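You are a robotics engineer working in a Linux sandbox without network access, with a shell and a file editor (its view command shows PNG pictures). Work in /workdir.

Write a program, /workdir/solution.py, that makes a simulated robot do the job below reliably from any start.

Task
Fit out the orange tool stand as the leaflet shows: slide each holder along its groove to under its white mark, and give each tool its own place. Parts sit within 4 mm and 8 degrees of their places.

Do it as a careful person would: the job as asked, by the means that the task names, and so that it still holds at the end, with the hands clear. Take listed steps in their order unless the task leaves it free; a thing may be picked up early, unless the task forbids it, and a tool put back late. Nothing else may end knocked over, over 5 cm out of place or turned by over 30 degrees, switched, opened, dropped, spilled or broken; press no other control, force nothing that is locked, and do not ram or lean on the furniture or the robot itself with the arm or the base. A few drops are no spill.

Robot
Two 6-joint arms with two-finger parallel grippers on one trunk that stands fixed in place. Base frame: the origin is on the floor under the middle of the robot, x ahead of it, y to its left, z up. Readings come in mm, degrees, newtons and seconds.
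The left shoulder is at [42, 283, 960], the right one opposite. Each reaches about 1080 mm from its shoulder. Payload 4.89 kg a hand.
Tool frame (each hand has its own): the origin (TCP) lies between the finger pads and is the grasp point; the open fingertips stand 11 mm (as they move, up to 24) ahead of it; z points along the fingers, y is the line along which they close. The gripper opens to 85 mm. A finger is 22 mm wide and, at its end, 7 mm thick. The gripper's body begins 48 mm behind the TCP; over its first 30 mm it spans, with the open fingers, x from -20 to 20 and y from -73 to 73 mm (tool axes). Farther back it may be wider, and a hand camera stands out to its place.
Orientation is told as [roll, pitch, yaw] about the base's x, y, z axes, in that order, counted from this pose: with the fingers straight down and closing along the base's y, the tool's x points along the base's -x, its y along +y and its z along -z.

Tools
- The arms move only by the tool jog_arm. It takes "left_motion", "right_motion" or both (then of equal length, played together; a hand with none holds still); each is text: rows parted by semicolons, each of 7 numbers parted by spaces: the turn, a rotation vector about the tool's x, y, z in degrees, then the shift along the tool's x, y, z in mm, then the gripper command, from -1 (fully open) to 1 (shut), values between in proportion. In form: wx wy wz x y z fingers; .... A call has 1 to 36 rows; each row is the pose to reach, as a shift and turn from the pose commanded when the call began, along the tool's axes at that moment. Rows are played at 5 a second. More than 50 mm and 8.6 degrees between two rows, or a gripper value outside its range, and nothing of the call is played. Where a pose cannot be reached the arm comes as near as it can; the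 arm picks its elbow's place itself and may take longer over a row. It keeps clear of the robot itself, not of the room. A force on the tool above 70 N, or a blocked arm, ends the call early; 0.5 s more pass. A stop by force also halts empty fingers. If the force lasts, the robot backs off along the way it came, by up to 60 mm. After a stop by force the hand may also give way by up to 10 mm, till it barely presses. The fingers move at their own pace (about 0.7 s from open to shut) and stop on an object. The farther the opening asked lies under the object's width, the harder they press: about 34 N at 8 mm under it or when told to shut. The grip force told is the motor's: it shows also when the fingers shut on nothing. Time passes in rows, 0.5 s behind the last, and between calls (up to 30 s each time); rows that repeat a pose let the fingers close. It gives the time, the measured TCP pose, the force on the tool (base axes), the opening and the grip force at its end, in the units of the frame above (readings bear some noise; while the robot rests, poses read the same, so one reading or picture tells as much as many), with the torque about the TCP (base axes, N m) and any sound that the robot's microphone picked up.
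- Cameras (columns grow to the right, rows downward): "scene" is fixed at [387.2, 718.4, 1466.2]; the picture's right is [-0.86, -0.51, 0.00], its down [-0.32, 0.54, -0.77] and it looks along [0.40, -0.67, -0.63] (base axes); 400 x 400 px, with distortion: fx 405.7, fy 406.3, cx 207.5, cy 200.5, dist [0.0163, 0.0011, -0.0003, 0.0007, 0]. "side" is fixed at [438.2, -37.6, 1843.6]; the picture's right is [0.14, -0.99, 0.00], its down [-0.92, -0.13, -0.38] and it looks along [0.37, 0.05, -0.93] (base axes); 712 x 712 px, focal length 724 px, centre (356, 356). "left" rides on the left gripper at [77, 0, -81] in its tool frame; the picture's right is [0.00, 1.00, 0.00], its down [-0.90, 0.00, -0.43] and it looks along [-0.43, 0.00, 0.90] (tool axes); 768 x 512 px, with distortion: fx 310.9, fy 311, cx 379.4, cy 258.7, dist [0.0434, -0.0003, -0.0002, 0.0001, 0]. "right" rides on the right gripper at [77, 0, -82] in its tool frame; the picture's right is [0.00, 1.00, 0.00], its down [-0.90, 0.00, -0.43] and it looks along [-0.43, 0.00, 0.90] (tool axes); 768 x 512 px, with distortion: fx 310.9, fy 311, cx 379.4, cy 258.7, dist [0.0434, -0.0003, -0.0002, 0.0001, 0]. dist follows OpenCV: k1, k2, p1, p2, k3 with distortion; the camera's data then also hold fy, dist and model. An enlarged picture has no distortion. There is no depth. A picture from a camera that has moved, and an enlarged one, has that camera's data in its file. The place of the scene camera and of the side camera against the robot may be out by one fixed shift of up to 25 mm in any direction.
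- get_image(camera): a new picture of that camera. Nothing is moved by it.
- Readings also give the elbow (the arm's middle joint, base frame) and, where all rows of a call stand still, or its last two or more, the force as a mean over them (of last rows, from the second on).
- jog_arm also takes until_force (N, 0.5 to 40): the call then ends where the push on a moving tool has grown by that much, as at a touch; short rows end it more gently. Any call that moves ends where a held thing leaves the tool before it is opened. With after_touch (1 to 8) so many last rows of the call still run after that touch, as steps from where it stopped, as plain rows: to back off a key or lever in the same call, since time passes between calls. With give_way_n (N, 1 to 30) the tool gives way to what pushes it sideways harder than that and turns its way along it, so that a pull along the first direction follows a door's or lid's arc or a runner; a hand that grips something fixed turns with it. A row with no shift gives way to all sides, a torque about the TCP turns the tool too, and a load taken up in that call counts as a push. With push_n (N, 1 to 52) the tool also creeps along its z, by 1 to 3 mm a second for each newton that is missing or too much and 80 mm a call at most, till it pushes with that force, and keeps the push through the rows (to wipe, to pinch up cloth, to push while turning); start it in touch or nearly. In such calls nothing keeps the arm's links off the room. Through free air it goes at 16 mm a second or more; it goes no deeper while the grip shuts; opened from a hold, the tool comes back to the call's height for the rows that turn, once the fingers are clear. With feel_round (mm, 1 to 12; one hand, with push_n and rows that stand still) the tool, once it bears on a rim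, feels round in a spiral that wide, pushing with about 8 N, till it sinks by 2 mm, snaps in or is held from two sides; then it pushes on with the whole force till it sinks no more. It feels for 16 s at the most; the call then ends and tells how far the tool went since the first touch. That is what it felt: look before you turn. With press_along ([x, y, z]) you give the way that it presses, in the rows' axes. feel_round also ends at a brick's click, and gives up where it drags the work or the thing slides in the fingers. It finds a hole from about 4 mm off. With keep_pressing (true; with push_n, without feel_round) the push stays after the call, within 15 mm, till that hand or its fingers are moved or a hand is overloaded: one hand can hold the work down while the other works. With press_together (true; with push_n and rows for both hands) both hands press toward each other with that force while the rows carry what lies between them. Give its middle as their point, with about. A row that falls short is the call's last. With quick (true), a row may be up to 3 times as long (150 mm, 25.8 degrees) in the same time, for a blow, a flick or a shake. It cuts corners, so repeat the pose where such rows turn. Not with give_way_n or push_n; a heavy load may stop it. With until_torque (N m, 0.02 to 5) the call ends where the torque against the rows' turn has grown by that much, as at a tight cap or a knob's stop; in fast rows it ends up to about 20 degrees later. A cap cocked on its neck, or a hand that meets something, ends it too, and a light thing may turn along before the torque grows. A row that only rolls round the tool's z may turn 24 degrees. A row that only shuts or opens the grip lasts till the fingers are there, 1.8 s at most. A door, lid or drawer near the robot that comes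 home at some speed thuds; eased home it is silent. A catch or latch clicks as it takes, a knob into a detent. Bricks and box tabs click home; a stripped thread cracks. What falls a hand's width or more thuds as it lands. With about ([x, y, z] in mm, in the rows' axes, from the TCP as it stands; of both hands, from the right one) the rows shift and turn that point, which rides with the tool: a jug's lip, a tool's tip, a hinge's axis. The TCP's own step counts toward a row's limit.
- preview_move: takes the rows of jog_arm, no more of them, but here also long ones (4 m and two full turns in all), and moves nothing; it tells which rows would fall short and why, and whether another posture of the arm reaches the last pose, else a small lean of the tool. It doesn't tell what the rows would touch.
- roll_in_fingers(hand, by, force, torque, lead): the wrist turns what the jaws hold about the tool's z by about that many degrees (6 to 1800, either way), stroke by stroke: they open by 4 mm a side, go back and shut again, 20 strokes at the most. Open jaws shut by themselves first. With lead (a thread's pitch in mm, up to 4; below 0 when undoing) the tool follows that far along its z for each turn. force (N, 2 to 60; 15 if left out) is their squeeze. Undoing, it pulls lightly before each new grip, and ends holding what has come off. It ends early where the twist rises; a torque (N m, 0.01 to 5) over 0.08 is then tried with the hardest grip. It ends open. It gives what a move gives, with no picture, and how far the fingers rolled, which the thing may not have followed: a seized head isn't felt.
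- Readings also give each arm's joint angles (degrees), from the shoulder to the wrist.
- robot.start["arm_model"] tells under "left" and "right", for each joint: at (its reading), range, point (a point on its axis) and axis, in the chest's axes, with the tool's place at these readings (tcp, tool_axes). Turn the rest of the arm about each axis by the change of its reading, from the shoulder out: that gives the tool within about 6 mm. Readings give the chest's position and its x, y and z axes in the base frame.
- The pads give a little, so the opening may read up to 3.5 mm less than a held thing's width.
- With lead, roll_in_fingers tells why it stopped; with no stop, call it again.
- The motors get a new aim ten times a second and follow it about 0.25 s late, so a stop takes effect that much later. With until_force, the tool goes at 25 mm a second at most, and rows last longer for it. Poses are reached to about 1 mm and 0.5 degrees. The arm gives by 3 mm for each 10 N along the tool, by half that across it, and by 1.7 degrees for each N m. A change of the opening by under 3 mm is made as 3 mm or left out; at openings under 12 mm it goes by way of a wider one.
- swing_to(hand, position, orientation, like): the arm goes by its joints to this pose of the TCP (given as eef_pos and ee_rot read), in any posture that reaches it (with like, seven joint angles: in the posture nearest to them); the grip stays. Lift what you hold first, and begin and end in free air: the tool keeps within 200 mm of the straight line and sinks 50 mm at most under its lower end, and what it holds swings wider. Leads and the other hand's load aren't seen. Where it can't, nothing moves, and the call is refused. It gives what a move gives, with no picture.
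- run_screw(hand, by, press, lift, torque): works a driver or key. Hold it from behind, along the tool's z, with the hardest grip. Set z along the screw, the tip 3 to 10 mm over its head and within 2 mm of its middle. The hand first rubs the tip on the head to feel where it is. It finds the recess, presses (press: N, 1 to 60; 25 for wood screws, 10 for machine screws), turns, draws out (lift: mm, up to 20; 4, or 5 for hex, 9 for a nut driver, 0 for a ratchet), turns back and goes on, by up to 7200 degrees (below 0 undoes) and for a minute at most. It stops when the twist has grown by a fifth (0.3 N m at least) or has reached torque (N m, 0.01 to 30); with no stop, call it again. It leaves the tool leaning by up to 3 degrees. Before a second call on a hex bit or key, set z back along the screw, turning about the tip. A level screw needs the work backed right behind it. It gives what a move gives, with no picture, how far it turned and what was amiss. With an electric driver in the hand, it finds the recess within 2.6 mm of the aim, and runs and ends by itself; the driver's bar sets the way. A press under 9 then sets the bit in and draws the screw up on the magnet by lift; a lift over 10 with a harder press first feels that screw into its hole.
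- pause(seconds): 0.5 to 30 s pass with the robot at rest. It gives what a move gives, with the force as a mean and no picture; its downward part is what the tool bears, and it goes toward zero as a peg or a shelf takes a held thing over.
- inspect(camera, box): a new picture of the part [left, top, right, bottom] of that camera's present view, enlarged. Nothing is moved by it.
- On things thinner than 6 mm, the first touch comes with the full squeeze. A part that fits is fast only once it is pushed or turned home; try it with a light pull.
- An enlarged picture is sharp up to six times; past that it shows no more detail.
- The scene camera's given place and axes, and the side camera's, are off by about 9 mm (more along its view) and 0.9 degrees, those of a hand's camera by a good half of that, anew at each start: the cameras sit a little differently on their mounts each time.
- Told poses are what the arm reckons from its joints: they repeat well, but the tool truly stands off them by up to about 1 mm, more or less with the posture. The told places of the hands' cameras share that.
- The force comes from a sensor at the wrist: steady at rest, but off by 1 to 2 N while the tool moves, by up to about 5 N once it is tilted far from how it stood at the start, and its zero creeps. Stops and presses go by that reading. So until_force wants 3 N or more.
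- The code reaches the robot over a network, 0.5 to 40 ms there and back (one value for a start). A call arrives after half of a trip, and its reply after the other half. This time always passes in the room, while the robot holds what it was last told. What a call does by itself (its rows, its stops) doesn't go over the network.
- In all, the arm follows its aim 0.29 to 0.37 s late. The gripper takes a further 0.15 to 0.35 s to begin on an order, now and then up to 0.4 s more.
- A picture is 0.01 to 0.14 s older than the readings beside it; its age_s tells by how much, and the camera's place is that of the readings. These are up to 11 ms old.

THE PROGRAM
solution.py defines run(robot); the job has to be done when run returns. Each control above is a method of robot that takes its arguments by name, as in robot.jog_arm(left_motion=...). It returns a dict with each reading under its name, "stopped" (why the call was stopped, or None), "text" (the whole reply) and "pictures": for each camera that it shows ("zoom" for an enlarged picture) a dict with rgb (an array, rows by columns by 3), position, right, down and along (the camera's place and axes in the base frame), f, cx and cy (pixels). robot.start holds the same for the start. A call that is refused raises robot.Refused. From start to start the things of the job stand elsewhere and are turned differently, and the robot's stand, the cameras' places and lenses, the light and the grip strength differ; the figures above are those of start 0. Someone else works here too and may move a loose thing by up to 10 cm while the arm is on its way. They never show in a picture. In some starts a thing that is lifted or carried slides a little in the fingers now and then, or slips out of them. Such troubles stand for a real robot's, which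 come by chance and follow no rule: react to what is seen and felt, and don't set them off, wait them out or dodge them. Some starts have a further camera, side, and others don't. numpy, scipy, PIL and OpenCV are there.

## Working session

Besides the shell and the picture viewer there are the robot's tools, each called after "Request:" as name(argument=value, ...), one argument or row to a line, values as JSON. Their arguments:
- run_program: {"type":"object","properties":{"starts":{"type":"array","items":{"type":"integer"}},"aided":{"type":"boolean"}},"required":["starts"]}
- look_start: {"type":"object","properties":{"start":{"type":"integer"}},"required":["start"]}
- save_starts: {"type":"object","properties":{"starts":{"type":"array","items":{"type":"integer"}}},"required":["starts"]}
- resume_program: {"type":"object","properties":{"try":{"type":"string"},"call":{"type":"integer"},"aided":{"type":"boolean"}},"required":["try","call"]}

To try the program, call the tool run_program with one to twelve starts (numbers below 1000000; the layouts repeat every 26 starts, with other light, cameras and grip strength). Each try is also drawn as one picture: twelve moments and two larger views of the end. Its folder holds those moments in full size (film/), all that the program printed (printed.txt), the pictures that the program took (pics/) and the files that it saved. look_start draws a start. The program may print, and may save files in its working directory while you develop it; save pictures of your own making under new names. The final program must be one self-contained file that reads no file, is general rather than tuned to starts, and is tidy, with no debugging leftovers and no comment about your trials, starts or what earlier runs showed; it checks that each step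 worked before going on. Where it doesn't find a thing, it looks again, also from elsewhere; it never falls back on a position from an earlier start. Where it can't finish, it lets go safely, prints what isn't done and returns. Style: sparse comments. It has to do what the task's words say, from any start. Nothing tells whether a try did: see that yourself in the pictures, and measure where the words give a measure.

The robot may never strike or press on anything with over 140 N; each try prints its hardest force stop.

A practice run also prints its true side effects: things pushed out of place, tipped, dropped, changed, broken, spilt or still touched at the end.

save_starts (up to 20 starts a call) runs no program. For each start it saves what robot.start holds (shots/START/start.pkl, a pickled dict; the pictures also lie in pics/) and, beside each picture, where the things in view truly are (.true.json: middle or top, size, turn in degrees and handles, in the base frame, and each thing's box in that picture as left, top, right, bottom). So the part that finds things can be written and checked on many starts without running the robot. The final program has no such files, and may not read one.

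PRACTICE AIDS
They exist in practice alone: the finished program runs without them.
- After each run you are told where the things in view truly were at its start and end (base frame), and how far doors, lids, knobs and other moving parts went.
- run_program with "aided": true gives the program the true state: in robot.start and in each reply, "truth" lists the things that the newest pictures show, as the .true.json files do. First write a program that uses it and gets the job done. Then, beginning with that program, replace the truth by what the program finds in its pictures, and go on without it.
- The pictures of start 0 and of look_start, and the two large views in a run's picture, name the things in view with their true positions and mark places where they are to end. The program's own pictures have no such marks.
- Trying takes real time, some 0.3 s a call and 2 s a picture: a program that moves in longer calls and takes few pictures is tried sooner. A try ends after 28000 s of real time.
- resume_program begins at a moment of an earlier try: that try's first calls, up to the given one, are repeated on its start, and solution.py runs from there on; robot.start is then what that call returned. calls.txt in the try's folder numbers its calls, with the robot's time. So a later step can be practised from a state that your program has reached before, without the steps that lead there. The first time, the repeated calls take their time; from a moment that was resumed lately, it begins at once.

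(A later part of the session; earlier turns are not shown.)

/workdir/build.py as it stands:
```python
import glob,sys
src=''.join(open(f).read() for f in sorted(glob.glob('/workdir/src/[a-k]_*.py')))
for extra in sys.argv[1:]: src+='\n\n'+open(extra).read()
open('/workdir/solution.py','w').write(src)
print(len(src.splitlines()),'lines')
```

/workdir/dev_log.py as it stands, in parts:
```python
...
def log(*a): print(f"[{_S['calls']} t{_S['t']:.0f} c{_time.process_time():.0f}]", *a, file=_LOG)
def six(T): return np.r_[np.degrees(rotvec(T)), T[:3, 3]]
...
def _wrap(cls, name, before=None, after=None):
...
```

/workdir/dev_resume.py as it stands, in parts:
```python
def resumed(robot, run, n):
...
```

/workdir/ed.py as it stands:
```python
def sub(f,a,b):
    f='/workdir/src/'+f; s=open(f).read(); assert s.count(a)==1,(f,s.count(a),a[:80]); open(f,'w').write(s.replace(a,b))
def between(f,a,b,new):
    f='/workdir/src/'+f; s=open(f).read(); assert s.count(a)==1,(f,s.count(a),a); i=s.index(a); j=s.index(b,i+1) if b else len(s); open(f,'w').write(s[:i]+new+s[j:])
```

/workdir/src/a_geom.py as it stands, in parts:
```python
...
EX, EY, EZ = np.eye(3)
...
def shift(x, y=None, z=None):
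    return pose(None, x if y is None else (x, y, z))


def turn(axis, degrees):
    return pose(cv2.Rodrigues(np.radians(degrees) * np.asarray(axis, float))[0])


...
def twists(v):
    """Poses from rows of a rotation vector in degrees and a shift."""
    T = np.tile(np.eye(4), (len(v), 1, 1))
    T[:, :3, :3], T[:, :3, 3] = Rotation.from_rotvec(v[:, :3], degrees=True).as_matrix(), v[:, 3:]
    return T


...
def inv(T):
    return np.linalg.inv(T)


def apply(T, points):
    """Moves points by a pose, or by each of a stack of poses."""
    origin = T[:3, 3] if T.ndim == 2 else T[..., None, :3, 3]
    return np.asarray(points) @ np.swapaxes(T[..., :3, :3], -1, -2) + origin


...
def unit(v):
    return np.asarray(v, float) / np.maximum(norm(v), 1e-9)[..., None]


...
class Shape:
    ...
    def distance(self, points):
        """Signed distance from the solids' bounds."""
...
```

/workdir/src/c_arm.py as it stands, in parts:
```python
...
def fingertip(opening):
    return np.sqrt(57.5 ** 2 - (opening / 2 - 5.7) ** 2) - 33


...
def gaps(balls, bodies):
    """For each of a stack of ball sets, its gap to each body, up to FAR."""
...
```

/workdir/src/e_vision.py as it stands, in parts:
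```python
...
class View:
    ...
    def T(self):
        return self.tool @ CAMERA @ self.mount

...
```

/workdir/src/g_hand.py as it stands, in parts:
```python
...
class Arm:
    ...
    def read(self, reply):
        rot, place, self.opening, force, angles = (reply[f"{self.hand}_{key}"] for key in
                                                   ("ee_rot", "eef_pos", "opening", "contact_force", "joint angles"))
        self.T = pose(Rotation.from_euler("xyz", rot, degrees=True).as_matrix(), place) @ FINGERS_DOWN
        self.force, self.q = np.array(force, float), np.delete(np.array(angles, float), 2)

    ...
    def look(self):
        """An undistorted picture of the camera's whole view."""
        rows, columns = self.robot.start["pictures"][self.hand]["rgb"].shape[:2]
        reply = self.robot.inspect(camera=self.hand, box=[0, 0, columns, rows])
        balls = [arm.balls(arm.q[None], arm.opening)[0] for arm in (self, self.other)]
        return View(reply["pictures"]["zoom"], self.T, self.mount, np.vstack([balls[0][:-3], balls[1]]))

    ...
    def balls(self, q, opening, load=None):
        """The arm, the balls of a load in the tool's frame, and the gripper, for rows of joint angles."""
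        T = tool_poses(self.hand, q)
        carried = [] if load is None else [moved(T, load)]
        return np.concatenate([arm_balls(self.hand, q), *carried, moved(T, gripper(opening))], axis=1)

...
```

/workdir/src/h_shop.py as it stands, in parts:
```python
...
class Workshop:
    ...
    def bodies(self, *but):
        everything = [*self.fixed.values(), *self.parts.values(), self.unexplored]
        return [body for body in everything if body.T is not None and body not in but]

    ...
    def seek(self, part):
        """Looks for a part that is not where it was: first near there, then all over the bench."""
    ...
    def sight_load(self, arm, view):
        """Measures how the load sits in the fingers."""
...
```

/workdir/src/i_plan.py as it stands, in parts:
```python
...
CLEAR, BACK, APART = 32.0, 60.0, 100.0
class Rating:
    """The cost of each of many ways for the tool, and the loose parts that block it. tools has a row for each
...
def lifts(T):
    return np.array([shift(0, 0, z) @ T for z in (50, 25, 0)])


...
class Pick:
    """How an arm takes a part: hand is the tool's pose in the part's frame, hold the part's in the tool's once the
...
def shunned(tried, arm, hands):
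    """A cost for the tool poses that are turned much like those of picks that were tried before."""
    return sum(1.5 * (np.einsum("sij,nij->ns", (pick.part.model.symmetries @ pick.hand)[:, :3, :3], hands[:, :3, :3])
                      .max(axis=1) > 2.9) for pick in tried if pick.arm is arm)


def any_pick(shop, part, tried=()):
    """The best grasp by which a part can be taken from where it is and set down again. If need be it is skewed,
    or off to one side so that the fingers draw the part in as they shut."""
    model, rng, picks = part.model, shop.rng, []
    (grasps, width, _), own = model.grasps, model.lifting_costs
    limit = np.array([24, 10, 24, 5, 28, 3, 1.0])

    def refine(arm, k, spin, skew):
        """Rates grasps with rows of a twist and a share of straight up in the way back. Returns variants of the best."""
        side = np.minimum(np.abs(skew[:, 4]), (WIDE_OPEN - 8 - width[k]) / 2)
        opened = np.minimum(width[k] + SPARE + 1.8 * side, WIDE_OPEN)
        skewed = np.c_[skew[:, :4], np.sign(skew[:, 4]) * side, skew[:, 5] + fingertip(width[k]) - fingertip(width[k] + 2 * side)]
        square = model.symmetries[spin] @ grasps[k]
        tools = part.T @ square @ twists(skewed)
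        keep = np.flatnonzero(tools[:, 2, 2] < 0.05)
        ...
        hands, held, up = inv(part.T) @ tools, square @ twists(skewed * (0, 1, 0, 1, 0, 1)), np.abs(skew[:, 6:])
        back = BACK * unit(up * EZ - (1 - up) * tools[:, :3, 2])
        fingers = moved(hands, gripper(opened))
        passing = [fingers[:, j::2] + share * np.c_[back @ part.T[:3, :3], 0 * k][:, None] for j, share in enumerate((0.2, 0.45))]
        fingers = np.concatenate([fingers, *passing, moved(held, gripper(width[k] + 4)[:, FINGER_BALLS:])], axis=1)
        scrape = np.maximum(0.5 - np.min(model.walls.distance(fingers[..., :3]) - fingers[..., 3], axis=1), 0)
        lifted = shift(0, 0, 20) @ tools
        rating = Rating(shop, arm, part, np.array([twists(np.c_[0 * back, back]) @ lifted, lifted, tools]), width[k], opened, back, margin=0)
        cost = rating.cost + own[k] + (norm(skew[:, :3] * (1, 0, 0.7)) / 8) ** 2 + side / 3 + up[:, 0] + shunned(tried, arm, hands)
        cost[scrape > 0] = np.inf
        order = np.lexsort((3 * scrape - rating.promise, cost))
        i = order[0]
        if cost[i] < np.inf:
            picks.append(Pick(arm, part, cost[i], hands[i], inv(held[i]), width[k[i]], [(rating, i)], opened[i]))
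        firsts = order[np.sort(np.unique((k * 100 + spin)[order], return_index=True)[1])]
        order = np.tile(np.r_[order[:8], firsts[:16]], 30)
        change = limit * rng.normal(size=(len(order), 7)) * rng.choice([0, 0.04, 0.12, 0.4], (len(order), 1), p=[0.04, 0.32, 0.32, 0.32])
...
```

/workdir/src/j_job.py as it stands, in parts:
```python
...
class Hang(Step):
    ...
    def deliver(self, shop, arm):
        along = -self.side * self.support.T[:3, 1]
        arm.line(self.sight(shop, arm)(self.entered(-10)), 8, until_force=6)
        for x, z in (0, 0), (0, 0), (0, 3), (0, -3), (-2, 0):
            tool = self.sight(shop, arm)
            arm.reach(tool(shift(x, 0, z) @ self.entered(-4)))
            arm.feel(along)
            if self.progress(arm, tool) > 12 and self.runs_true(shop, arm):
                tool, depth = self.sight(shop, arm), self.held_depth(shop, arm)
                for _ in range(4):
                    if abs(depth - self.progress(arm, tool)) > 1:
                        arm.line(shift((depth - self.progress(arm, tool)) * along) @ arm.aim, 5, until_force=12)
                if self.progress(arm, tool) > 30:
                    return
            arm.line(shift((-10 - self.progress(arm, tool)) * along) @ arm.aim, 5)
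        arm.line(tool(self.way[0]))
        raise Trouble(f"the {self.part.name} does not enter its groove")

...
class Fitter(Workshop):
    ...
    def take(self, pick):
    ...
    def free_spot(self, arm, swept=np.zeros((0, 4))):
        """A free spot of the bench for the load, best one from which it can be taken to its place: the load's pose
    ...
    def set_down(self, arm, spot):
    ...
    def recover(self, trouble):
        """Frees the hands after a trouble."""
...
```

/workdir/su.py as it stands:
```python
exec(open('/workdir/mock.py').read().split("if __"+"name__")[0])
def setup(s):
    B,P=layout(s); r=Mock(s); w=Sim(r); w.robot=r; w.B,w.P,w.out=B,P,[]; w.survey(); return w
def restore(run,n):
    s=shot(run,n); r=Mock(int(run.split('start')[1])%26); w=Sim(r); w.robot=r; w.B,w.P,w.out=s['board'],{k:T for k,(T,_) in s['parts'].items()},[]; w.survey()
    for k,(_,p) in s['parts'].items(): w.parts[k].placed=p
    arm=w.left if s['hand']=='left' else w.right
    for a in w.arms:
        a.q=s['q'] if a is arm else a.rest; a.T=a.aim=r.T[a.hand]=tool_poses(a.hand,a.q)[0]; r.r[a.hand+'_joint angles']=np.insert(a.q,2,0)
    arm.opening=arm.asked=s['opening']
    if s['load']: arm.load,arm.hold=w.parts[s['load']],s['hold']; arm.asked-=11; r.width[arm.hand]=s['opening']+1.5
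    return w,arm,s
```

Request:
run_program(
  starts=[17,19,23,9],
)

```text
start 17: the program ran to its end; ended at 974 s after 484 calls; force stops 0; side effects: none; picture: runs/034_start17/film.png
truly, at the start (base frame, mm): beech tool rack middle [945.0, 141.0, 766.0], turned 124.0 degrees; walnut centre rack middle [717.0, 164.0, 766.0], turned -57.0 degrees; slatwall peg middle [803.0, -196.0, 763.0], turned -71.0 degrees; slatwall peg middle [769.0, -317.0, 763.0], turned -61.0 degrees; black slatwall pocket middle [880.0, -462.0, 766.0], turned 115.0 degrees; red bradawl middle [703.0, -123.0, 751.0], turned -97.0 degrees; green scriber middle [721.0, -5.0, 751.0], turned -89.0 degrees; blue file middle [724.0, -56.0, 751.0], turned -90.0 degrees; silver cone centre middle [726.0, 271.0, 780.0], turned -50.0 degrees; black cup centre middle [811.0, 330.0, 779.0], turned 20.0 degrees; gold ring centre middle [714.0, 51.0, 777.0], turned -4.0 degrees; small sanding disc middle [783.0, -515.0, 795.0], turned -90.0 degrees; yellow tape roll middle [681.0, -447.0, 752.0], turned 74.0 degrees; small cork block middle [792.0, -410.0, 754.0], turned 8.0 degrees
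truly, at the end (base frame, mm): beech tool rack middle [859.0, 12.0, 933.0], turned -90.0 degrees; walnut centre rack middle [859.0, -115.0, 855.0], turned -90.0 degrees; slatwall peg middle [850.0, -225.0, 933.0], turned -90.0 degrees; slatwall peg middle [850.0, -327.0, 933.0], turned -90.0 degrees; black slatwall pocket middle [859.0, -275.0, 777.0], turned -90.0 degrees; red bradawl middle [848.0, 51.0, 936.0], turned 96.0 degrees; green scriber middle [849.0, 13.0, 929.0], turned 89.0 degrees; blue file middle [849.0, -25.0, 924.0], turned 89.0 degrees; silver cone centre middle [850.0, -78.0, 857.0], turned -100.0 degrees; black cup centre middle [849.0, -116.0, 857.0], turned -54.0 degrees; gold ring centre middle [851.0, -153.0, 855.0], turned -9.0 degrees; small sanding disc middle [865.0, -226.0, 916.0], turned -92.0 degrees; yellow tape roll middle [859.0, -325.0, 902.0], turned -90.0 degrees; small cork block middle [857.0, -275.0, 789.0], turned -89.0 degrees

start 19: the program ran to its end; ended at 1033 s after 498 calls; force stops 0; side effects: none; picture: runs/034_start19/film.png
truly, at the start (base frame, mm): beech tool rack middle [750.0, 401.0, 766.0], turned -84.0 degrees; walnut centre rack middle [644.0, 334.0, 766.0], turned -87.0 degrees; slatwall peg middle [785.0, -99.0, 763.0], turned -124.0 degrees; slatwall peg middle [664.0, -78.0, 763.0], turned -68.0 degrees; black slatwall pocket middle [663.0, -235.0, 766.0], turned 42.0 degrees; red bradawl middle [705.0, 28.0, 751.0], turned -82.0 degrees; green scriber middle [721.0, 150.0, 751.0], turned -87.0 degrees; blue file middle [737.0, 89.0, 751.0], turned -93.0 degrees; silver cone centre middle [733.0, 243.0, 780.0], turned -4.0 degrees; black cup centre middle [808.0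, -11.0, 779.0], turned -81.0 degrees; gold ring centre middle [956.0, 263.0, 777.0], turned 40.0 degrees; small sanding disc middle [783.0, -365.0, 795.0], turned -90.0 degrees; yellow tape roll middle [664.0, -359.0, 752.0], turned -82.0 degrees; small cork block middle [893.0, -277.0, 754.0], turned 8.0 degrees
truly, at the end (base frame, mm): beech tool rack middle [859.0, 161.0, 933.0], turned -90.0 degrees; walnut centre rack middle [859.0, 35.0, 855.0], turned -90.0 degrees; slatwall peg middle [850.0, -75.0, 933.0], turned -90.0 degrees; slatwall peg middle [850.0, -178.0, 933.0], turned -90.0 degrees; black slatwall pocket middle [859.0, -125.0, 777.0], turned -90.0 degrees; red bradawl middle [849.0, 200.0, 936.0], turned 91.0 degrees; green scriber middle [849.0, 163.0, 929.0], turned 88.0 degrees; blue file middle [850.0, 124.0, 924.0], turned 89.0 degrees; silver cone centre middle [850.0, 72.0, 857.0], turned -69.0 degrees; black cup centre middle [850.0, 35.0, 857.0], turned -128.0 degrees; gold ring centre middle [851.0, -3.0, 855.0], turned 118.0 degrees; small sanding disc middle [865.0, -76.0, 916.0], turned 88.0 degrees; yellow tape roll middle [859.0, -178.0, 903.0], turned 89.0 degrees; small cork block middle [857.0, -123.0, 789.0], turned 91.0 degrees

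start 23: the program ran to its end; ended at 1076 s after 424 calls; force stops 0; side effects: none; picture: runs/034_start23/film.png
truly, at the start (base frame, mm): beech tool rack middle [812.0, 448.0, 766.0], turned -89.0 degrees; walnut centre rack middle [720.0, 358.0, 766.0], turned -81.0 degrees; slatwall peg middle [710.0, 10.0, 763.0], turned -89.0 degrees; slatwall peg middle [820.0, 5.0, 763.0], turned -124.0 degrees; black slatwall pocket middle [768.0, -119.0, 766.0], turned 157.0 degrees; red bradawl middle [816.0, 74.0, 751.0], turned -86.0 degrees; green scriber middle [768.0, 194.0, 751.0], turned -88.0 degrees; blue file middle [787.0, 143.0, 751.0], turned -96.0 degrees; silver cone centre middle [745.0, 218.0, 752.0], turned -103.0 degrees; black cup centre middle [699.0, 258.0, 751.0], turned -112.0 degrees; gold ring centre middle [962.0, 334.0, 777.0], turned 29.0 degrees; small sanding disc middle [833.0, -315.0, 795.0], turned -90.0 degrees; yellow tape roll middle [730.0, -278.0, 752.0], turned -87.0 degrees; small cork block middle [910.0, -270.0, 754.0], turned 25.0 degrees; walnut segment middle [710.0, 564.0, 751.0], turned -87.0 degrees; walnut segment middle [768.0, 564.0, 751.0], turned -91.0 degrees
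truly, at the end (base frame, mm): beech tool rack middle [909.0, 210.0, 933.0], turned -90.0 degrees; walnut centre rack middle [909.0, 84.0, 855.0], turned -90.0 degrees; slatwall peg middle [900.0, -128.0, 933.0], turned -90.0 degrees; slatwall peg middle [900.0, -25.0, 933.0], turned -90.0 degrees; black slatwall pocket middle [909.0, -75.0, 777.0], turned -90.0 degrees; red bradawl middle [901.0, 248.0, 936.0], turned 150.0 degrees; green scriber middle [768.0, 194.0, 751.0], turned -88.0 degrees; blue file middle [900.0, 172.0, 924.0], turned 149.0 degrees; silver cone centre middle [745.0, 218.0, 752.0], turned -103.0 degrees; black cup centre middle [900.0, 84.0, 857.0], turned 106.0 degrees; gold ring centre middle [901.0, 47.0, 855.0], turned 99.0 degrees; small sanding disc middle [915.0, -24.0, 916.0], turned -91.0 degrees; yellow tape roll middle [909.0, -129.0, 903.0], turned 92.0 degrees; small cork block middle [906.0, -75.0, 789.0], turned 90.0 degrees
Not done: the silver centre, because there is no way to take the silver centre to its place.
Not done: the green tool, because there is no way to take the green tool to its place.

start 9: the program ran to its end; ended at 970 s after 434 calls; force stops 0; side effects: none; picture: runs/034_start9/film.png
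truly, at the start (base frame, mm): beech tool rack middle [756.0, 267.0, 766.0], turned 78.0 degrees; walnut centre rack middle [690.0, 393.0, 766.0], turned 166.0 degrees; slatwall peg middle [799.0, -20.0, 763.0], turned -109.0 degrees; slatwall peg middle [763.0, -128.0, 763.0], turned -113.0 degrees; black slatwall pocket middle [653.0, -225.0, 766.0], turned 163.0 degrees; red bradawl middle [713.0, 51.0, 751.0], turned -90.0 degrees; green scriber middle [703.0, 154.0, 751.0], turned -84.0 degrees; blue file middle [702.0, 99.0, 751.0], turned -91.0 degrees; silver cone centre middle [954.0, 86.0, 780.0], turned -6.0 degrees; black cup centre middle [689.0, 267.0, 779.0], turned -77.0 degrees; gold ring centre middle [953.0, 407.0, 777.0], turned 65.0 degrees; small sanding disc middle [783.0, -365.0, 795.0], turned -90.0 degrees; yellow tape roll middle [665.0, -360.0, 752.0], turned -43.0 degrees; small cork block middle [850.0, -296.0, 754.0], turned 28.0 degrees
truly, at the end (base frame, mm): beech tool rack middle [859.0, 161.0, 933.0], turned -90.0 degrees; walnut centre rack middle [859.0, 34.0, 855.0], turned -90.0 degrees; slatwall peg middle [850.0, -178.0, 933.0], turned -90.0 degrees; slatwall peg middle [850.0, -75.0, 933.0], turned -90.0 degrees; black slatwall pocket middle [859.0, -124.0, 777.0], turned -90.0 degrees; red bradawl middle [848.0, 200.0, 936.0], turned 91.0 degrees; green scriber middle [849.0, 161.0, 929.0], turned 89.0 degrees; blue file middle [849.0, 124.0, 924.0], turned 90.0 degrees; silver cone centre middle [932.0, 8.0, 752.0], turned -131.0 degrees; black cup centre middle [850.0, 34.0, 857.0], turned -137.0 degrees; gold ring centre middle [850.0, -4.0, 855.0], turned 49.0 degrees; small sanding disc middle [866.0, -74.0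, 916.0], turned 90.0 degrees; yellow tape roll middle [859.0, -180.0, 902.0], turned 91.0 degrees; small cork block middle [856.0, -124.0, 789.0], turned -90.0 degrees
Not done: the silver centre, because there is no way to take the silver centre to its place.
```

```bash
cd /workdir; grep "  ! do\|handover\|swing\|seek\|found\|TEXT\|put\|REFUSED\| take " runs/034_start23/log.txt | sed 's/  */ /g; s/ z \[.*//' | cut -c1-110 | sed -n '5,60p'; echo; n=$(grep -n "DO silver" runs/034_start9/log.txt | head -1 | cut -d: -f1); sed -n "$n,+50p" runs/034_start9/log.txt | cut -c1-150 | sed 's/  */ /g'
```

```text
[97 t238 c60] take walnut rack left cost 1.9 w 44.0
[131 t311 c70] take gold centre left cost 1.6 w 24.8
[151 t358 c72] take black centre left cost 5.3 w 21.8
[172 t393 c111] ! do the silver centre is in the way
[173 t393 c150] ! do the silver centre is in the way
[173 t393 c152] take beech rack left cost 2.0 w 44.0
[204 t511 c193] ! do the silver centre is in the way
[205 t511 c228] ! do the silver centre is in the way
[205 t511 c232] take blue tool right cost 4.8 w 24.6
[223 t611 c236] put blue tool [ 758.81 -120.22 749.64] [ 7.41 123.74 123.74 -168.88 -164.15 10.65]
[223 t611 c262] ! do the green tool is in the way
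[225 t642 c290] ! do the green tool is in the way
[225 t642 c291] take red tool right cost 2.1 w 24.6
[246 t707 c293] take inner peg right cost 4.6 w 13
[269 t754 c294] take outer peg right cost 4.2 w 13
[279 t771 c295] ! do the outer peg left the fingers
[279 t771 c295] seek outer peg
[287 t783 c302] found outer peg [ 854.11 -146.06 752.67] [ 81.3 49.94 60.12 -89.45 -161.49 16.86]
[287 t783 c320] take outer peg right cost 22.9 w 13
[289 t809 c320] ! take the blue tool has moved
[289 t809 c320] ! do the blue tool has moved
[289 t809 c337] take outer peg right cost 22.4 w 13
[305 t857 c338] put outer peg [712.22 6.78 770.85] [ -57.82 61.37 71.97 -217.41 -61.96 0. ]
[305 t857 c339] take outer peg right cost 1.9 w 13
[329 t905 c342] take tape right cost 2.3 w 76
[349 t949 c344] take disc right cost 2.7 w 12
[386 t1014 c349] ! do there is no way to take the silver centre to its place
[387 t1014 c351] ! do there is no way to take the silver centre to its place
[390 t1019 c351] take blue tool right cost 1.7 w 24.6
[412 t1061 c352] ! do there is no way to take the green tool to its place
[413 t1061 c353] ! do there is no way to take the green tool to its place

[177 t411 c77] DO silver centre
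[177 t411 c83] take silver centre left cost 13.0 w 24.0 z [ 0.04 -0.8 -0.6 ] x [ 0.09 -0.59 0.8 ]
[179 t424 c84] look 40 l
[179 t424 c84] find silver centre 0.21
[179 t424 c84] confirm silver centre [-0.05 -0.28 1.03 -0.06 0.84 0.06] 0.58
[183 t430 c84] jog l 6 F [-2.8 3.4 0.5] op 77.2 None 
[184 t432 c84] jog l None F [-2.7 4. 0.8] op 13.3 stopped in row 1 (left hand): the held thing left the tool; the comman 
[186 t435 c84] ! grasp the fingers missed the silver centre
[186 t435 c84] ! take the fingers missed the silver centre
[186 t435 c84] ! do the fingers missed the silver centre
[186 t435 c84] DO silver centre
[189 t442 c84] look 41 l
[189 t442 c84] board [-0.24 0.09 0.69] 0.76/438
[189 t442 c84] holder walnut rack 0.2 1 0.80 best 0.80/172
[189 t442 c84] check walnut rack [-0. 0.19 0. ] [0.19 0. ] 0.80/172
[189 t442 c84] seek silver centre
[191 t448 c85] look 42 l
[191 t448 c85] find silver centre 0.76
[193 t454 c86] look 43 l
[196 t463 c87] look 44 l
[199 t474 c88] look 45 r
[199 t474 c90] find silver centre 0.70
[199 t474 c90] found silver centre [932.04 8.38 750.05] [86.84 34.43 41.21 23.64 34.69 11.47]
[199 t474 c123] ! do the silver centre is out of reach
[199 t474 c123] DO silver centre
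[201 t508 c123] look 46 r
[201 t508 c123] board [-0.22 -0.49 0.8 ] 0.71/510
[201 t508 c123] holder walnut rack -0.0 1 0.77 best 0.77/186
[201 t508 c123] check walnut rack [-0. -0.01 -0. ] [0.01 0. ] 0.77/186
[201 t508 c156] ! do the silver centre is out of reach
[201 t508 c156] DO beech rack
[201 t508 c159] take beech rack left cost 4.5 w 44.0 z [ 0.06 0.25 -0.97] x [0.21 0.94 0.26]
[204 t548 c159] look 47 l
[204 t548 c160] find beech rack 0.77
[204 t548 c160] confirm beech rack [-0.18 0.29 0.32 -0.35 0.06 0.59] 0.91
[208 t554 c160] jog l 6 F [-0.3 -0.2 -0.2] op 58.5 None 
[211 t558 c160] grasped left 43.9 [ 0.1 0. -1.9]
[211 t558 c160] held 43.9 [ 0.1 0. -1.9]
[211 t558 c160] bring
[213 t566 c160] at z [-0.05 -0.26 -0.96] x [ 0.01 -0.97 0.26]
[214 t566 c160] look 48 l
[214 t566 c160] hold [ 0.46 -0.04 -0.26 0.31 0.25 0.37] 2 0.89 best 0.90/213
[214 t566 c160] board [-0.42 -0.16 0.7 ] 0.55/98
[215 t568 c160] jog l 6 F [-1.2 1.2 -0.8] op 43.9 None 
[216 t568 c160] look 49 l
[216 t568 c160] hold [-0.01 -0.09 0. 0.05 0.01 -0.06] 2 0.89 best 0.89/212
[216 t568 c160] board [0. 0. 0.] 0.13/20
[219 t583 c160] feel [ -0.5 -61.3 0. ] 13 s [-1.5 2.1 -0.8]
[220 t583 c160] look 50 l
[220 t583 c160] hold [ 0.28 -0.35 0.11 0.29 0.04 -0.29] 2 0.88 best 0.88/165
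[220 t583 c160] board [-0.36 -0.06 0.68] 0.63/61
```

```bash
cd /workdir; cat > t47.py <<'EOF'
exec(open('/workdir/su.py').read())
run,n,name=sys.argv[1],int(sys.argv[2]),sys.argv[3]
w,arm,s=restore(run,n); part=w.parts[name]
print('T at look', six(inv(part.T)@s['T']), s['opening'])
for _ in range(int(sys.argv[4])):
    t=time.time(); p=any_pick(w,part)
    if p is None: print(None); continue
    tip=apply(inv(p.hold),fingertip(p.width)*EZ); ax=inv(p.hold)[:3,2]
    print(f'{time.time()-t:.1f}s',p.arm.hand,round(p.cost,1),float(p.width),round(p.ready),'z',(inv(w.B)@part.T@p.hand)[:3,2],'skew',six(p.hold@p.hand).round(),'tip',tip,'depth',(tip[:2]@unit(ax[:2])).round(1),[b.name for b in p.blockers],flush=True)
EOF
python3 t47.py 034_start9 40 "silver centre" 4; grep -H "take silver centre.*cost 1[0-9]" -A8 runs/0[23]*_start9/log.txt | grep "take sil\|held \|missed" | grep -v "! [gd]" | cut -c1-140 | sed 's/  */ /g'
```

```text
T at look [  85.75 -100.68   40.35   24.06    4.68  124.71] 77.2
5.7s left 13.8 24.0 69 z [ 0.01 -0.83 -0.56] skew [  0.  -0.  11.   0. -17.  -0.] tip [ -5.28 -19.72  39.58] depth 20.4 []
4.9s left 13.0 24.0 75 z [ 0.03 -0.77 -0.64] skew [  2.   0.  -5.  -0. -21.  -0.] tip [-1.69 -6.3  42.59] depth 6.5 []
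5.1s left 13.3 24.0 71 z [ 0.02 -0.85 -0.53] skew [ -1.   0. -10.   0.  18.  -0.] tip [ -3.75 -13.99  50.62] depth 14.5 []
4.3s left 13.1 24.0 62 z [-0.   -0.76 -0.65] skew [ -0.   0. -19.  -0. -14.  -0.] tip [-2.29 -8.54 42.02] depth 8.8 []
runs/025_start9/log.txt:[178 t407 c80] take silver centre left cost 12.4 w 24.0 z [ 0.01 -0.82 -0.58] x [-0.15 0.57 -0.81]
runs/025_start9/log.txt-[188 t438 c81] held 23.7 [-2.8 3.6 -0.6]
runs/034_start9/log.txt:[177 t411 c83] take silver centre left cost 13.0 w 24.0 z [ 0.04 -0.8 -0.6 ] x [ 0.09 -0.59 0.8 ]
runs/034_start9/log.txt-[184 t432 c84] jog l None F [-2.7 4. 0.8] op 13.3 stopped in row 1 (left hand): the held thing left the tool; 
runs/034_start9/log.txt-[186 t435 c84] ! take the fingers missed the silver centre
```

```bash
cd /workdir; cat > /tmp/e.py <<'EOF'
from ed import *
sub('i_plan.py','''+ side / 3 + up[:, 0] + shunned(tried, arm, hands)''','''+ side / 3 + tippy * (side / 4) ** 2
        cost += up[:, 0] + shunned(tried, arm, hands)''')
sub('i_plan.py','''    limit = np.array([24, 10, 24, 5, 28, 3, 1.0])
''','''    limit, tippy = np.array([24, 10, 24, 5, 28, 3, 1.0]), "centre" in part.name and part.T[2, 2] > 0.9
''')
EOF
PYTHONPATH=. python3 /tmp/e.py; cat >> t47.py <<'EOF'
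    b=p.arm.balls(p.q[2:3],p.ready); B=w.bodies(part); g=gaps(b,B)[0]; print('    ',p.q[2].round(),{x.name:round(v,1) for x,v in zip(B,g) if v<12}, [int(np.argmin(x.shape.distance(apply(inv(x.T),b[0,:,:3]))-b[0,:,3])) for x,v in zip(B,g) if v<12],b.shape[1], 'tcp',apply(inv(w.B),(part.T@p.hand)[:3,3]))
EOF
python3 t47.py 034_start9 40 "silver centre" 4
```

```text
T at look [  85.75 -100.68   40.35   24.06    4.68  124.71] 77.2
8.3s left 22.4 24.0 59 z [-0.02 -0.83 -0.56] skew [-11.  -0.   6.   0.  11.  -0.] tip [ -5.86 -10.14  52.57] depth 11.7 []
     [  -0.   85.   13.   96.   34. -106.] {'board': np.float64(2.0), 'posts': np.float64(5.2)} [183, 183] 198 tcp [88.7  90.34 66.61]
6.4s left 20.8 24.0 54 z [-0.04 -0.79 -0.61] skew [ -2.  -0. -22.   0.  -9.  -0.] tip [-0.8  -3.   47.45] depth 3.1 []
     [ -0.  83.  14.  94.  38. 109.] {'board': np.float64(2.0), 'posts': np.float64(8.4)} [184, 197] 198 tcp [ 84.19 101.45  62.45]
7.9s left 25.5 24.0 62 z [-0.01 -0.81 -0.58] skew [ 11.   0.   2.   0. -13.   0.] tip [-5.42 -9.39 38.96] depth 10.8 []
     [-0. 86. 13. 97. 36. 78.] {'board': np.float64(2.5), 'posts': np.float64(7.7)} [184, 184] 198 tcp [90.74 90.35 53.48]
7.8s left 22.7 24.0 57 z [-0.03 -0.85 -0.52] skew [ 11.  -0.   4.  -0. -11.  -0.] tip [-5.72 -9.9  41.74] depth 11.4 []
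     [-1. 87. 10. 93. 31. 74.] {'board': np.float64(2.1), 'posts': np.float64(3.8)} [184, 184] 198 tcp [88.16 91.53 54.68]
```

```bash
cd /workdir; cat dev_resume.py dev_x.py; sed -n '175,180p' runs/034_start9/calls.txt | cut -c1-100; grep -n "look 39\|look 38" runs/034_start9/log.txt
```

```text
def resumed(robot, run, n):
    s = _pickle.load(open(f'/workdir/runs/{run}/v{n:03d}.pkl', 'rb'))
    robot = _Robot(robot); robot.start = dict(robot.start); robot.start['pictures'] = {h: dict(rgb=np.zeros((512, 768, 3))) for h in HANDS}
    w = Fitter(robot)
    for b in w.fixed.values(): b.T = s['board']
    for k, (T, p) in s['parts'].items(): w.parts[k].T, w.parts[k].placed = T, p
    for m in range(n, 0, -1):
        t = _pickle.load(open(f'/workdir/runs/{run}/v{m:03d}.pkl', 'rb')); arm = w.arms[HANDS.index(t['hand'])]
        if np.allclose(arm.mount, np.eye(4)): arm.mount[:] = t['mount']
    w.choose_rests()
    for a in w.arms: a.asked = a.opening
    return w
def run(robot):
    w = resumed(robot, '025_start9', 83)
    for n in 'walnut rack', 'silver centre', 'beech rack', 'walnut rack': w.work(w.step_of[w.parts[n]])
    for a in w.arms: w.park(a)
    log('end')
175 409.3 s jog_arm
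176 411.0 s jog_arm
177 411.0 s inspect
178 423.9 s jog_arm
179 423.9 s inspect
180 425.1 s jog_arm
185:[168 t397 c77]    look 38 l
193:[177 t411 c77]    look 39 l
```

```bash
cd /workdir; grep -n "survey\|DO pocket" runs/034_start12/log.txt runs/032_start12/log.txt 2>/dev/null | cut -c1-80 | head -3; grep -B3 "\] survey" runs/032_start12/log.txt | cut -c1-80; grep -A16 "\] survey" runs/032_start12/log.txt | grep "silver\|black\|gold"; grep "look 14 \|look 15 " runs/032_start12/log.txt; cat > dev_x.py <<'EOF'
def run(robot):
    w = resumed(robot, '032_start12', 14); arm = w.left; part = w.parts['silver centre']; step = w.step_of[part]
    for roll, side, depth in (20, 0, 11), (30, 0, 11), (38, 0, 11), (-30, 0, 11), (-20, 5, 11), (0, 11, 11), (30, 0, 6), (0, 11, 6), (0, 20, 11), (0, 20, 6):
        try:
            if part.T is None: w.seek(part)
            if part.T[2, 2] < 0.9:
                p = any_pick(w, part); w.take(p); w.set_down(p.arm, w.free_spot(p.arm))
            square = np.array([S @ shift(0, 0, 52) @ turn(EY, 126) @ turn(EZ, spin) @ shift(0, 0, depth - fingertip(24)) for S in part.model.symmetries for spin in (0, 180)])
            axis = square[:, :3, :3].transpose(0, 2, 1) @ EZ
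            axis = unit(np.cross(axis, EY))
            hands = square @ twists(np.c_[roll * axis, np.tile([0, side, fingertip(24) - fingertip(24 + 2 * side)], (len(axis), 1))])
            opened = 38 + 1.8 * side + abs(roll) / 4
            r = Rating(w, arm, part, lifts(part.T)[:, None] @ hands, 24, opened, BACK); i = np.argmin(r.cost)
            p = Pick(arm, part, r.cost[i], hands[i], inv(square[i]), 24, [(r, i)], opened)
            log('TEST', roll, side, depth, r.cost[i]); w.take(p)
            w.sight_load(arm, arm.look()); log('RESULT', arm.opening, six(arm.hold @ square[i]))
            w.set_down(arm, w.free_spot(arm))
        except Trouble as t:
            log('RESULT failed', t); w.recover(t)
    log('end')
EOF
python3 build.py dev_log.py dev_resume.py dev_x.py
```

```text
runs/032_start12/log.txt:28:[35 t87 c40] survey [  0.    -0.    -0.02 928.61  49
runs/032_start12/log.txt:43:[35 t87 c40] DO pocket
runs/032_start12/log.txt:452:[405 t875 c91] DO pocket
[35 t87 c36]    find silver centre 0.48
[35 t87 c38]    find inner peg 0.70
[35 t87 c40]    find inner peg 0.69
[35 t87 c40] survey [  0.    -0.    -0.02 928.61  49.97 739.88] [-0.63  0.64 -0.
     gold centre [747.46 256.66 778.03]
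     black centre [957.32 370.45 780.08]
     silver centre [1047.58  352.92  780.75]
[38 t127 c46]    look 14 r
[46 t139 c46]    look 15 r
2406 lines
```

```bash
cd /workdir; for r in 032_start10 032_start11 032_start7 033_start14 033_start21 033_start22; do echo $r $(grep -A16 "\] survey" runs/$r/log.txt | grep "     silver") $(grep "\] survey" runs/$r/log.txt | cut -d' ' -f1) $(grep -A30 "\] survey" runs/$r/log.txt | grep -m1 look); done
```

```text
032_start10 silver centre [744.29 382.6 780.69] [40 [42 t123 c46] look 15 r
032_start11 silver centre [705.89 221. 780.73] [40 [44 t139 c45] look 15 r
032_start7 silver centre [639.69 433.82 780.25] [36 [39 t128 c44] look 15 r
033_start14 silver centre [913.61 91.84 779.98] [38 [41 t125 c49] look 15 r
033_start21 silver centre [ 866.39 -150.63 780.68] [34 [39 t120 c47] look 15 r
033_start22 silver centre [1062.9 326.4 780.35] [36 [40 t126 c49] look 15 r
```

```bash
cd /workdir; sed -i "s/'032_start12', 14/'032_start11', 15/" dev_x.py; python3 build.py dev_log.py dev_resume.py dev_x.py
```

```text
2406 lines
```

Request:
resume_program(
  try="032_start11",
  call=40,
)

```text
start 11: the program ran to its end; ended at 548 s after 204 calls; force stops 0; side effects: none; picture: runs/035_start11/film.png
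truly, at the start (base frame, mm): beech tool rack middle [1050.0, 280.0, 766.0], turned 122.0 degrees; walnut centre rack middle [690.0, 352.0, 766.0], turned 38.0 degrees; slatwall peg middle [785.0, -173.0, 763.0], turned -82.0 degrees; slatwall peg middle [808.0, -109.0, 763.0], turned -104.0 degrees; black slatwall pocket middle [685.0, -229.0, 766.0], turned -19.0 degrees; red bradawl middle [686.0, -29.0, 751.0], turned -91.0 degrees; green scriber middle [715.0, 123.0, 751.0], turned -88.0 degrees; blue file middle [737.0, 52.0, 751.0], turned -77.0 degrees; silver cone centre middle [707.0, 221.0, 780.0], turned -141.0 degrees; black cup centre middle [627.0, 182.0, 779.0], turned 164.0 degrees; gold ring centre middle [854.0, 63.0, 777.0], turned 138.0 degrees; small sanding disc middle [783.0, -415.0, 795.0], turned -90.0 degrees; yellow tape roll middle [665.0, -384.0, 752.0], turned -53.0 degrees; small cork block middle [846.0, -341.0, 754.0], turned 15.0 degrees
truly, at the end (base frame, mm): beech tool rack middle [1050.0, 280.0, 766.0], turned 122.0 degrees; walnut centre rack middle [690.0, 352.0, 766.0], turned 38.0 degrees; slatwall peg middle [808.0, -173.0, 763.0], turned -77.0 degrees; slatwall peg middle [808.0, -109.0, 763.0], turned -104.0 degrees; black slatwall pocket middle [685.0, -229.0, 766.0], turned -19.0 degrees; red bradawl middle [686.0, -29.0, 751.0], turned -91.0 degrees; green scriber middle [715.0, 123.0, 751.0], turned -88.0 degrees; blue file middle [737.0, 52.0, 751.0], turned -77.0 degrees; silver cone centre middle [654.0, -108.0, 752.0], turned -69.0 degrees; black cup centre middle [627.0, 182.0, 779.0], turned 164.0 degrees; gold ring centre middle [854.0, 63.0, 777.0], turned 138.0 degrees; small sanding disc middle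 [783.0, -415.0, 795.0], turned -90.0 degrees; yellow tape roll middle [665.0, -384.0, 752.0], turned -53.0 degrees; small cork block middle [846.0, -341.0, 754.0], turned 15.0 degrees
```

```bash
cd /workdir; grep "TEST\|RESULT\|put\|found\|  ! take" runs/035_start11/log.txt | sed 's/  */ /g' | cut -c1-130
```

```text
[0 t0 c1] TEST 20 0 11 0.0
[9 t114 c1] ! take the fingers missed the silver centre
[9 t114 c1] RESULT failed the fingers missed the silver centre
[17 t127 c4] found silver centre [705.94 220.37 779.03] [ -0. 0. -4.53 -171.29 269.94 -0.71]
[17 t127 c4] TEST 30 0 11 0.0
[26 t146 c5] ! take the fingers missed the silver centre
[26 t146 c5] RESULT failed the fingers missed the silver centre
[34 t159 c8] found silver centre [705.89 212.18 779.08] [ -0.22 0.18 6.02 -171.47 261.58 -0.65]
[34 t159 c8] TEST 38 0 11 0.0
[43 t178 c8] ! take the fingers missed the silver centre
[43 t178 c8] RESULT failed the fingers missed the silver centre
[51 t192 c11] found silver centre [754.72 216.89 750.91] [ -48.33 -114.57 -123.34 -135.83 228.69 11.43]
[68 t242 c25] put silver centre [713.87 243.16 779.74] [ 0. -0. 98.54 -163.34 292.71 0. ]
[68 t242 c25] TEST -30 0 11 0.0
[77 t259 c25] ! take the fingers missed the silver centre
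[77 t259 c25] RESULT failed the fingers missed the silver centre
[85 t269 c28] found silver centre [720.09 245.37 779.84] [ -0. 0. -0.13 -157.12 294.92 0.1 ]
[85 t269 c28] TEST -20 5 11 0.0
[95 t290 c29] ! take the fingers missed the silver centre
[95 t290 c29] RESULT failed the fingers missed the silver centre
[111 t316 c35] found silver centre [672.44 230.1 752.02] [ 24.43 -86.96 32.39 -172.53 303.33 11.4 ]
[128 t368 c48] put silver centre [ 665.73 -110.95 779.72] [ 0. -0. 157.65 -211.85 -61.34 0. ]
[128 t368 c48] TEST 0 11 11 0.0
[140 t393 c49] RESULT 23.7 [-0.21 -1.18 -0.23 0.61 0.04 -1.49]
[148 t421 c58] put silver centre [ 687.47 -126.54 779.72] [ 0. 0. -64.66 -190.13 -76.96 0. ]
[148 t421 c58] TEST 30 0 6 0.0
[157 t440 c58] ! take the silver centre left the fingers
[157 t440 c58] RESULT failed the silver centre left the fingers
[165 t450 c61] found silver centre [ 655.13 -149.88 751.46] [ 81.54 -43.45 40.48 -221. -60.29 11.63]
[167 t458 c66] ! take the outer peg has moved
[167 t458 c66] RESULT failed the outer peg has moved
[184 t506 c80] put silver centre [ 669.77 -108.26 779.72] [ -0. -0. 104.47 -207.81 -58.66 0. ]
[184 t506 c80] TEST 0 20 11 0.0
[193 t524 c80] ! take the fingers missed the silver centre
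[193 t524 c80] RESULT failed the fingers missed the silver centre
[201 t537 c83] found silver centre [ 652.84 -107.76 751.53] [ 42.46 -77.71 -12.22 -187.4 -43.85 10.64]
[204 t548 c85] ! take the silver centre has moved
[204 t548 c85] RESULT failed the silver centre has moved
```

```bash
cd /workdir; grep "jog l None\|jog r None" runs/035_start11/log.txt | cut -c1-80; cat > /tmp/e.py <<'EOF'
from ed import *
sub('i_plan.py','''+ side / 3 + tippy * (side / 4) ** 2
        cost += up[:, 0] + shunned(tried, arm, hands)''','''+ side / 3 + up[:, 0]
        cost += shunned(tried, arm, hands) + tippy * ((side / 4) ** 2 + (16 * tools[:, 2, 1]) ** 2)''')
EOF
PYTHONPATH=. python3 /tmp/e.py; python3 t47.py 034_start9 40 "silver centre" 4
```

```text
[157 t440 c58]    jog l None F [ 0.5 -1.6 -1.1] op 8.3 stopped in row 4 (left ha
T at look [  85.75 -100.68   40.35   24.06    4.68  124.71] 77.2
9.7s left 28.3 24.0 63 z [-0.01 -0.83 -0.56] skew [-11.  -0.  -1.   0.  14.   0.] tip [ -6.05 -10.47  52.  ] depth 12.1 []
     [ -0.  85.  13.  96.  34. -98.] {'board': np.float64(2.0), 'posts': np.float64(9.9)} [183, 183] 198 tcp [90.91 89.43 65.95]
9.5s left 28.7 24.0 64 z [-0.01 -0.82 -0.58] skew [-12.  -0. -10.   0.  15.  -0.] tip [-5.74 -9.94 56.65] depth 11.5 []
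     [ -0.  85.  13.  96.  35. -90.] {'board': np.float64(2.1)} [183] 198 tcp [91.87 89.77 70.67]
9.8s left 28.4 24.0 54 z [-0.03 -0.87 -0.49] skew [ 24.  -0. -10.  -0.  -9.  -0.] tip [-6.44 -6.44 48.71] depth 9.1 []
     [-1. 87. 10. 92. 30. 80.] {'board': np.float64(2.0), 'posts': np.float64(6.3)} [184, 186] 198 tcp [89.09 91.3  61.02]
9.5s left 29.8 24.0 66 z [-0.02 -0.86 -0.51] skew [ -1.  -0.  -3.  -0. -16.  -0.] tip [ -4.84 -18.06  44.71] depth 18.7 []
     [-1. 87. 11. 96. 31. 90.] {'board': np.float64(2.2)} [184] 198 tcp [91.34 87.69 57.09]
```

```bash
cd /workdir; cat > /tmp/e.py <<'EOF'
s=open('dev_x.py').read()
s=s.replace("for roll, side, depth in (20, 0, 11), (30, 0, 11), (38, 0, 11), (-30, 0, 11), (-20, 5, 11), (0, 11, 11), (30, 0, 6), (0, 11, 6), (0, 20, 11), (0, 20, 6):","for roll, side, depth, z in (0, 14, 12, 52), (0, 14, 17, 50), (10, 11, 12, 52), (-10, 11, 12, 52), (0, 17, 17, 50), (0, 14, 12, 56), (0, 20, 17, 48), (0, 14, 7, 52):")
s=s.replace("shift(0, 0, 52)","shift(0, 0, z)").replace("log('TEST', roll, side, depth,","log('TEST', roll, side, depth, z,")
s=s.replace("            if part.T[2, 2] < 0.9:\n                p = any_pick(w, part); w.take(p); w.set_down(p.arm, w.free_spot(p.arm))","""            for _ in range(4):
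                if part.T is None: w.seek(part)
                if part.T[2, 2] < 0.9:
                    try: p = any_pick(w, part); w.take(p); w.set_down(p.arm, w.free_spot(p.arm))
                    except Trouble as t: w.recover(t)""")
s+='''
_wrap(Arm, 'grip', None, lambda k, r, arm, o: log('   grip', o, arm.opening))
'''
open('dev_x.py','w').write(s)
EOF
python3 /tmp/e.py; python3 build.py dev_log.py dev_resume.py dev_x.py
```

```text
2411 lines
```

Request:
resume_program(
  try="032_start11",
  call=40,
)

```text
start 11: the program ran to its end; ended at 480 s after 168 calls; force stops 0; side effects: none; picture: runs/036_start11/film.png
truly, at the start (base frame, mm): beech tool rack middle [1050.0, 280.0, 766.0], turned 122.0 degrees; walnut centre rack middle [690.0, 352.0, 766.0], turned 38.0 degrees; slatwall peg middle [785.0, -173.0, 763.0], turned -82.0 degrees; slatwall peg middle [808.0, -109.0, 763.0], turned -104.0 degrees; black slatwall pocket middle [685.0, -229.0, 766.0], turned -19.0 degrees; red bradawl middle [686.0, -29.0, 751.0], turned -91.0 degrees; green scriber middle [715.0, 123.0, 751.0], turned -88.0 degrees; blue file middle [737.0, 52.0, 751.0], turned -77.0 degrees; silver cone centre middle [707.0, 221.0, 780.0], turned -141.0 degrees; black cup centre middle [627.0, 182.0, 779.0], turned 164.0 degrees; gold ring centre middle [854.0, 63.0, 777.0], turned 138.0 degrees; small sanding disc middle [783.0, -415.0, 795.0], turned -90.0 degrees; yellow tape roll middle [665.0, -384.0, 752.0], turned -53.0 degrees; small cork block middle [846.0, -341.0, 754.0], turned 15.0 degrees
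truly, at the end (base frame, mm): beech tool rack middle [1050.0, 280.0, 766.0], turned 122.0 degrees; walnut centre rack middle [690.0, 352.0, 766.0], turned 38.0 degrees; slatwall peg middle [785.0, -173.0, 763.0], turned -82.0 degrees; slatwall peg middle [808.0, -109.0, 763.0], turned -104.0 degrees; black slatwall pocket middle [685.0, -229.0, 766.0], turned -19.0 degrees; red bradawl middle [686.0, -29.0, 751.0], turned -91.0 degrees; green scriber middle [715.0, 123.0, 751.0], turned -88.0 degrees; blue file middle [737.0, 52.0, 751.0], turned -77.0 degrees; silver cone centre middle [638.0, -122.0, 752.0], turned 98.0 degrees; black cup centre middle [627.0, 182.0, 779.0], turned 164.0 degrees; gold ring centre middle [854.0, 63.0, 777.0], turned 138.0 degrees; small sanding disc middle [783.0, -415.0, 795.0], turned -90.0 degrees; yellow tape roll middle [665.0, -384.0, 752.0], turned -53.0 degrees; small cork block middle [846.0, -341.0, 754.0], turned 15.0 degrees
```

```bash
cd /workdir; grep "TEST\|RESULT\|found\|  ! take\|grip 13" runs/036_start11/log.txt | sed 's/  */ /g' | cut -c1-90
```

```text
[0 t0 c1] TEST 0 14 12 52 0.0
[3 t106 c1] ! take the silver centre is gone
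[3 t106 c1] RESULT failed the silver centre is gone
[11 t118 c4] found silver centre [706.06 220.43 779.44] [ 0.06 -0.15 -18.16 -171.07 270.02
[11 t118 c4] TEST 0 14 17 50 0.0
[18 t132 c4] grip 13 23.7
[21 t135 c4] RESULT 23.7 [-0.04 -0.47 -0.11 1.2 0.11 -1.85]
[29 t164 c15] TEST 10 11 12 52 0.0
[37 t184 c16] grip 13 23.7
[40 t187 c16] RESULT 23.7 [-0.18 -1. -0.29 0.86 0.08 -2.03]
[47 t210 c25] TEST -10 11 12 52 0.0
[54 t223 c26] grip 13 30.1
[56 t226 c26] ! take the fingers missed the silver centre
[56 t226 c26] RESULT failed the fingers missed the silver centre
[64 t237 c28] found silver centre [674.66 -81.72 750.99] [ -29.09 -98.73 -84.1 -190.45 -70
[71 t255 c31] grip 13.0 24.0
[81 t284 c41] TEST 0 17 17 50 0.0
[88 t299 c42] grip 13 29.4
[90 t302 c42] ! take the fingers missed the silver centre
[90 t302 c42] RESULT failed the fingers missed the silver centre
[98 t314 c45] found silver centre [ 631.59 -107.34 751.45] [ 11.04 -91.97 -45.02 -208.89 -
[105 t331 c48] grip 13.0 24.3
[114 t359 c59] TEST 0 14 12 56 0.0
[121 t370 c59] grip 13 23.7
[124 t374 c59] RESULT 23.7 [-0.25 -1.76 -0.42 1.21 -0.02 -1.94]
[131 t394 c68] TEST 0 20 17 48 0.0
[138 t404 c69] grip 13 29.4
[140 t408 c69] ! take the fingers missed the silver centre
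[140 t408 c69] RESULT failed the fingers missed the silver centre
[148 t417 c72] found silver centre [688.21 213.65 751.75] [ 7.61 -92.22 -44.21 -152.36 247
[156 t445 c77] grip 13.0 24.3
[165 t470 c86] TEST 0 14 7 52 0.0
[168 t480 c86] ! take the silver centre is gone
[168 t480 c86] RESULT failed the silver centre is gone
```

```bash
cd /workdir; cat > /tmp/e.py <<'EOF'
from ed import *
sub('i_plan.py','''        cost += shunned(tried, arm, hands) + tippy * ((side / 4) ** 2 + (16 * tools[:, 2, 1]) ** 2)''','''        cost += shunned(tried, arm, hands) + tippy * ((side / 8) ** 2 + (14 * (tools[:, 2, 1] + 0.02 * skewed[:, 4])) ** 2)''')
EOF
PYTHONPATH=. python3 /tmp/e.py; python3 t47.py 034_start9 40 "silver centre" 3 | grep skew; grep "look" runs/034_start23/log.txt | awk '{print $1,$5,$6}' | sed -n '36,44p' | tr '\n' ';'; cat t40.py; python3 t40.py 034_start23 745 218 750 90 5 6 8 9
```

```text
7.9s left 16.5 24.0 62 z [ 0.   -0.77 -0.64] skew [ -0.   0. -20.  -0. -13.   0.] tip [-2.23 -8.32 56.85] depth 8.6 []
6.5s left 17.2 24.0 61 z [-0.02 -0.82 -0.57] skew [  1.   0. -16.  -0.  13.  -0.] tip [ -3.53 -13.18  50.56] depth 13.6 []
6.2s left 15.4 24.0 60 z [-0.02 -0.81 -0.58] skew [ -1.   0. -18.  -0. -12.  -0.] tip [ -4.21 -15.72  36.42] depth 16.3 []
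[151 36 l;[153 37 l;[163 38 l;[172 39 l;[173 40 l;[175 41 l;[184 42 l;[186 43 l;[190 44 l;exec(open('/workdir/lib.py').read())
# t40.py run x y z half n...  : crops round a base-frame point, with all modelled parts overlaid
run=sys.argv[1]; P=np.array(list(map(float,sys.argv[2:5]))); half=float(sys.argv[5]); ims=[]
for i in map(int,sys.argv[6:]):
    s=shot(run,i); v=s['view']; c=v.project(P[None])[0]; r=half*v.f/norm(P-v.T[:3,3])
    lo=np.maximum(c-r,0).astype(int); hi=np.minimum(c+r,v.size).astype(int)
    if (hi-lo).min()<10: continue
    k=380/max(hi-lo); im=(255*(v.rgb[...,::-1]/255.)**0.7).astype(np.uint8); im=cv2.resize(im[lo[1]:hi[1],lo[0]:hi[0]],None,fx=k,fy=k,interpolation=cv2.INTER_CUBIC)
    if not os.environ.get('BARE'):
      n=shot(run,i+1)
      for name,(T,_) in n['parts'].items():
        if T is None or name==n['load']: continue
        sh=SHAPES['peg' if 'peg' in name else name]; j=sh.visible(apply(inv(T),v.T[:3,3]))
        for p in (v.project(apply(T,sh.points[j]))-lo+0.5)*k-0.5:
            if np.abs(p).max()<1000: cv2.circle(im,(int(p[0]*16),int(p[1]*16)),12,(0,255,0),-1,cv2.LINE_AA,4)
    im=im[::-1,::-1].copy(); cv2.putText(im,str(i),(3,14),0,0.5,(255,255,0),1)
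    ims.append(cv2.copyMakeBorder(im,0,380-im.shape[0],0,380-im.shape[1],0))
mont(ims,'/tmp/m.png',4)
```

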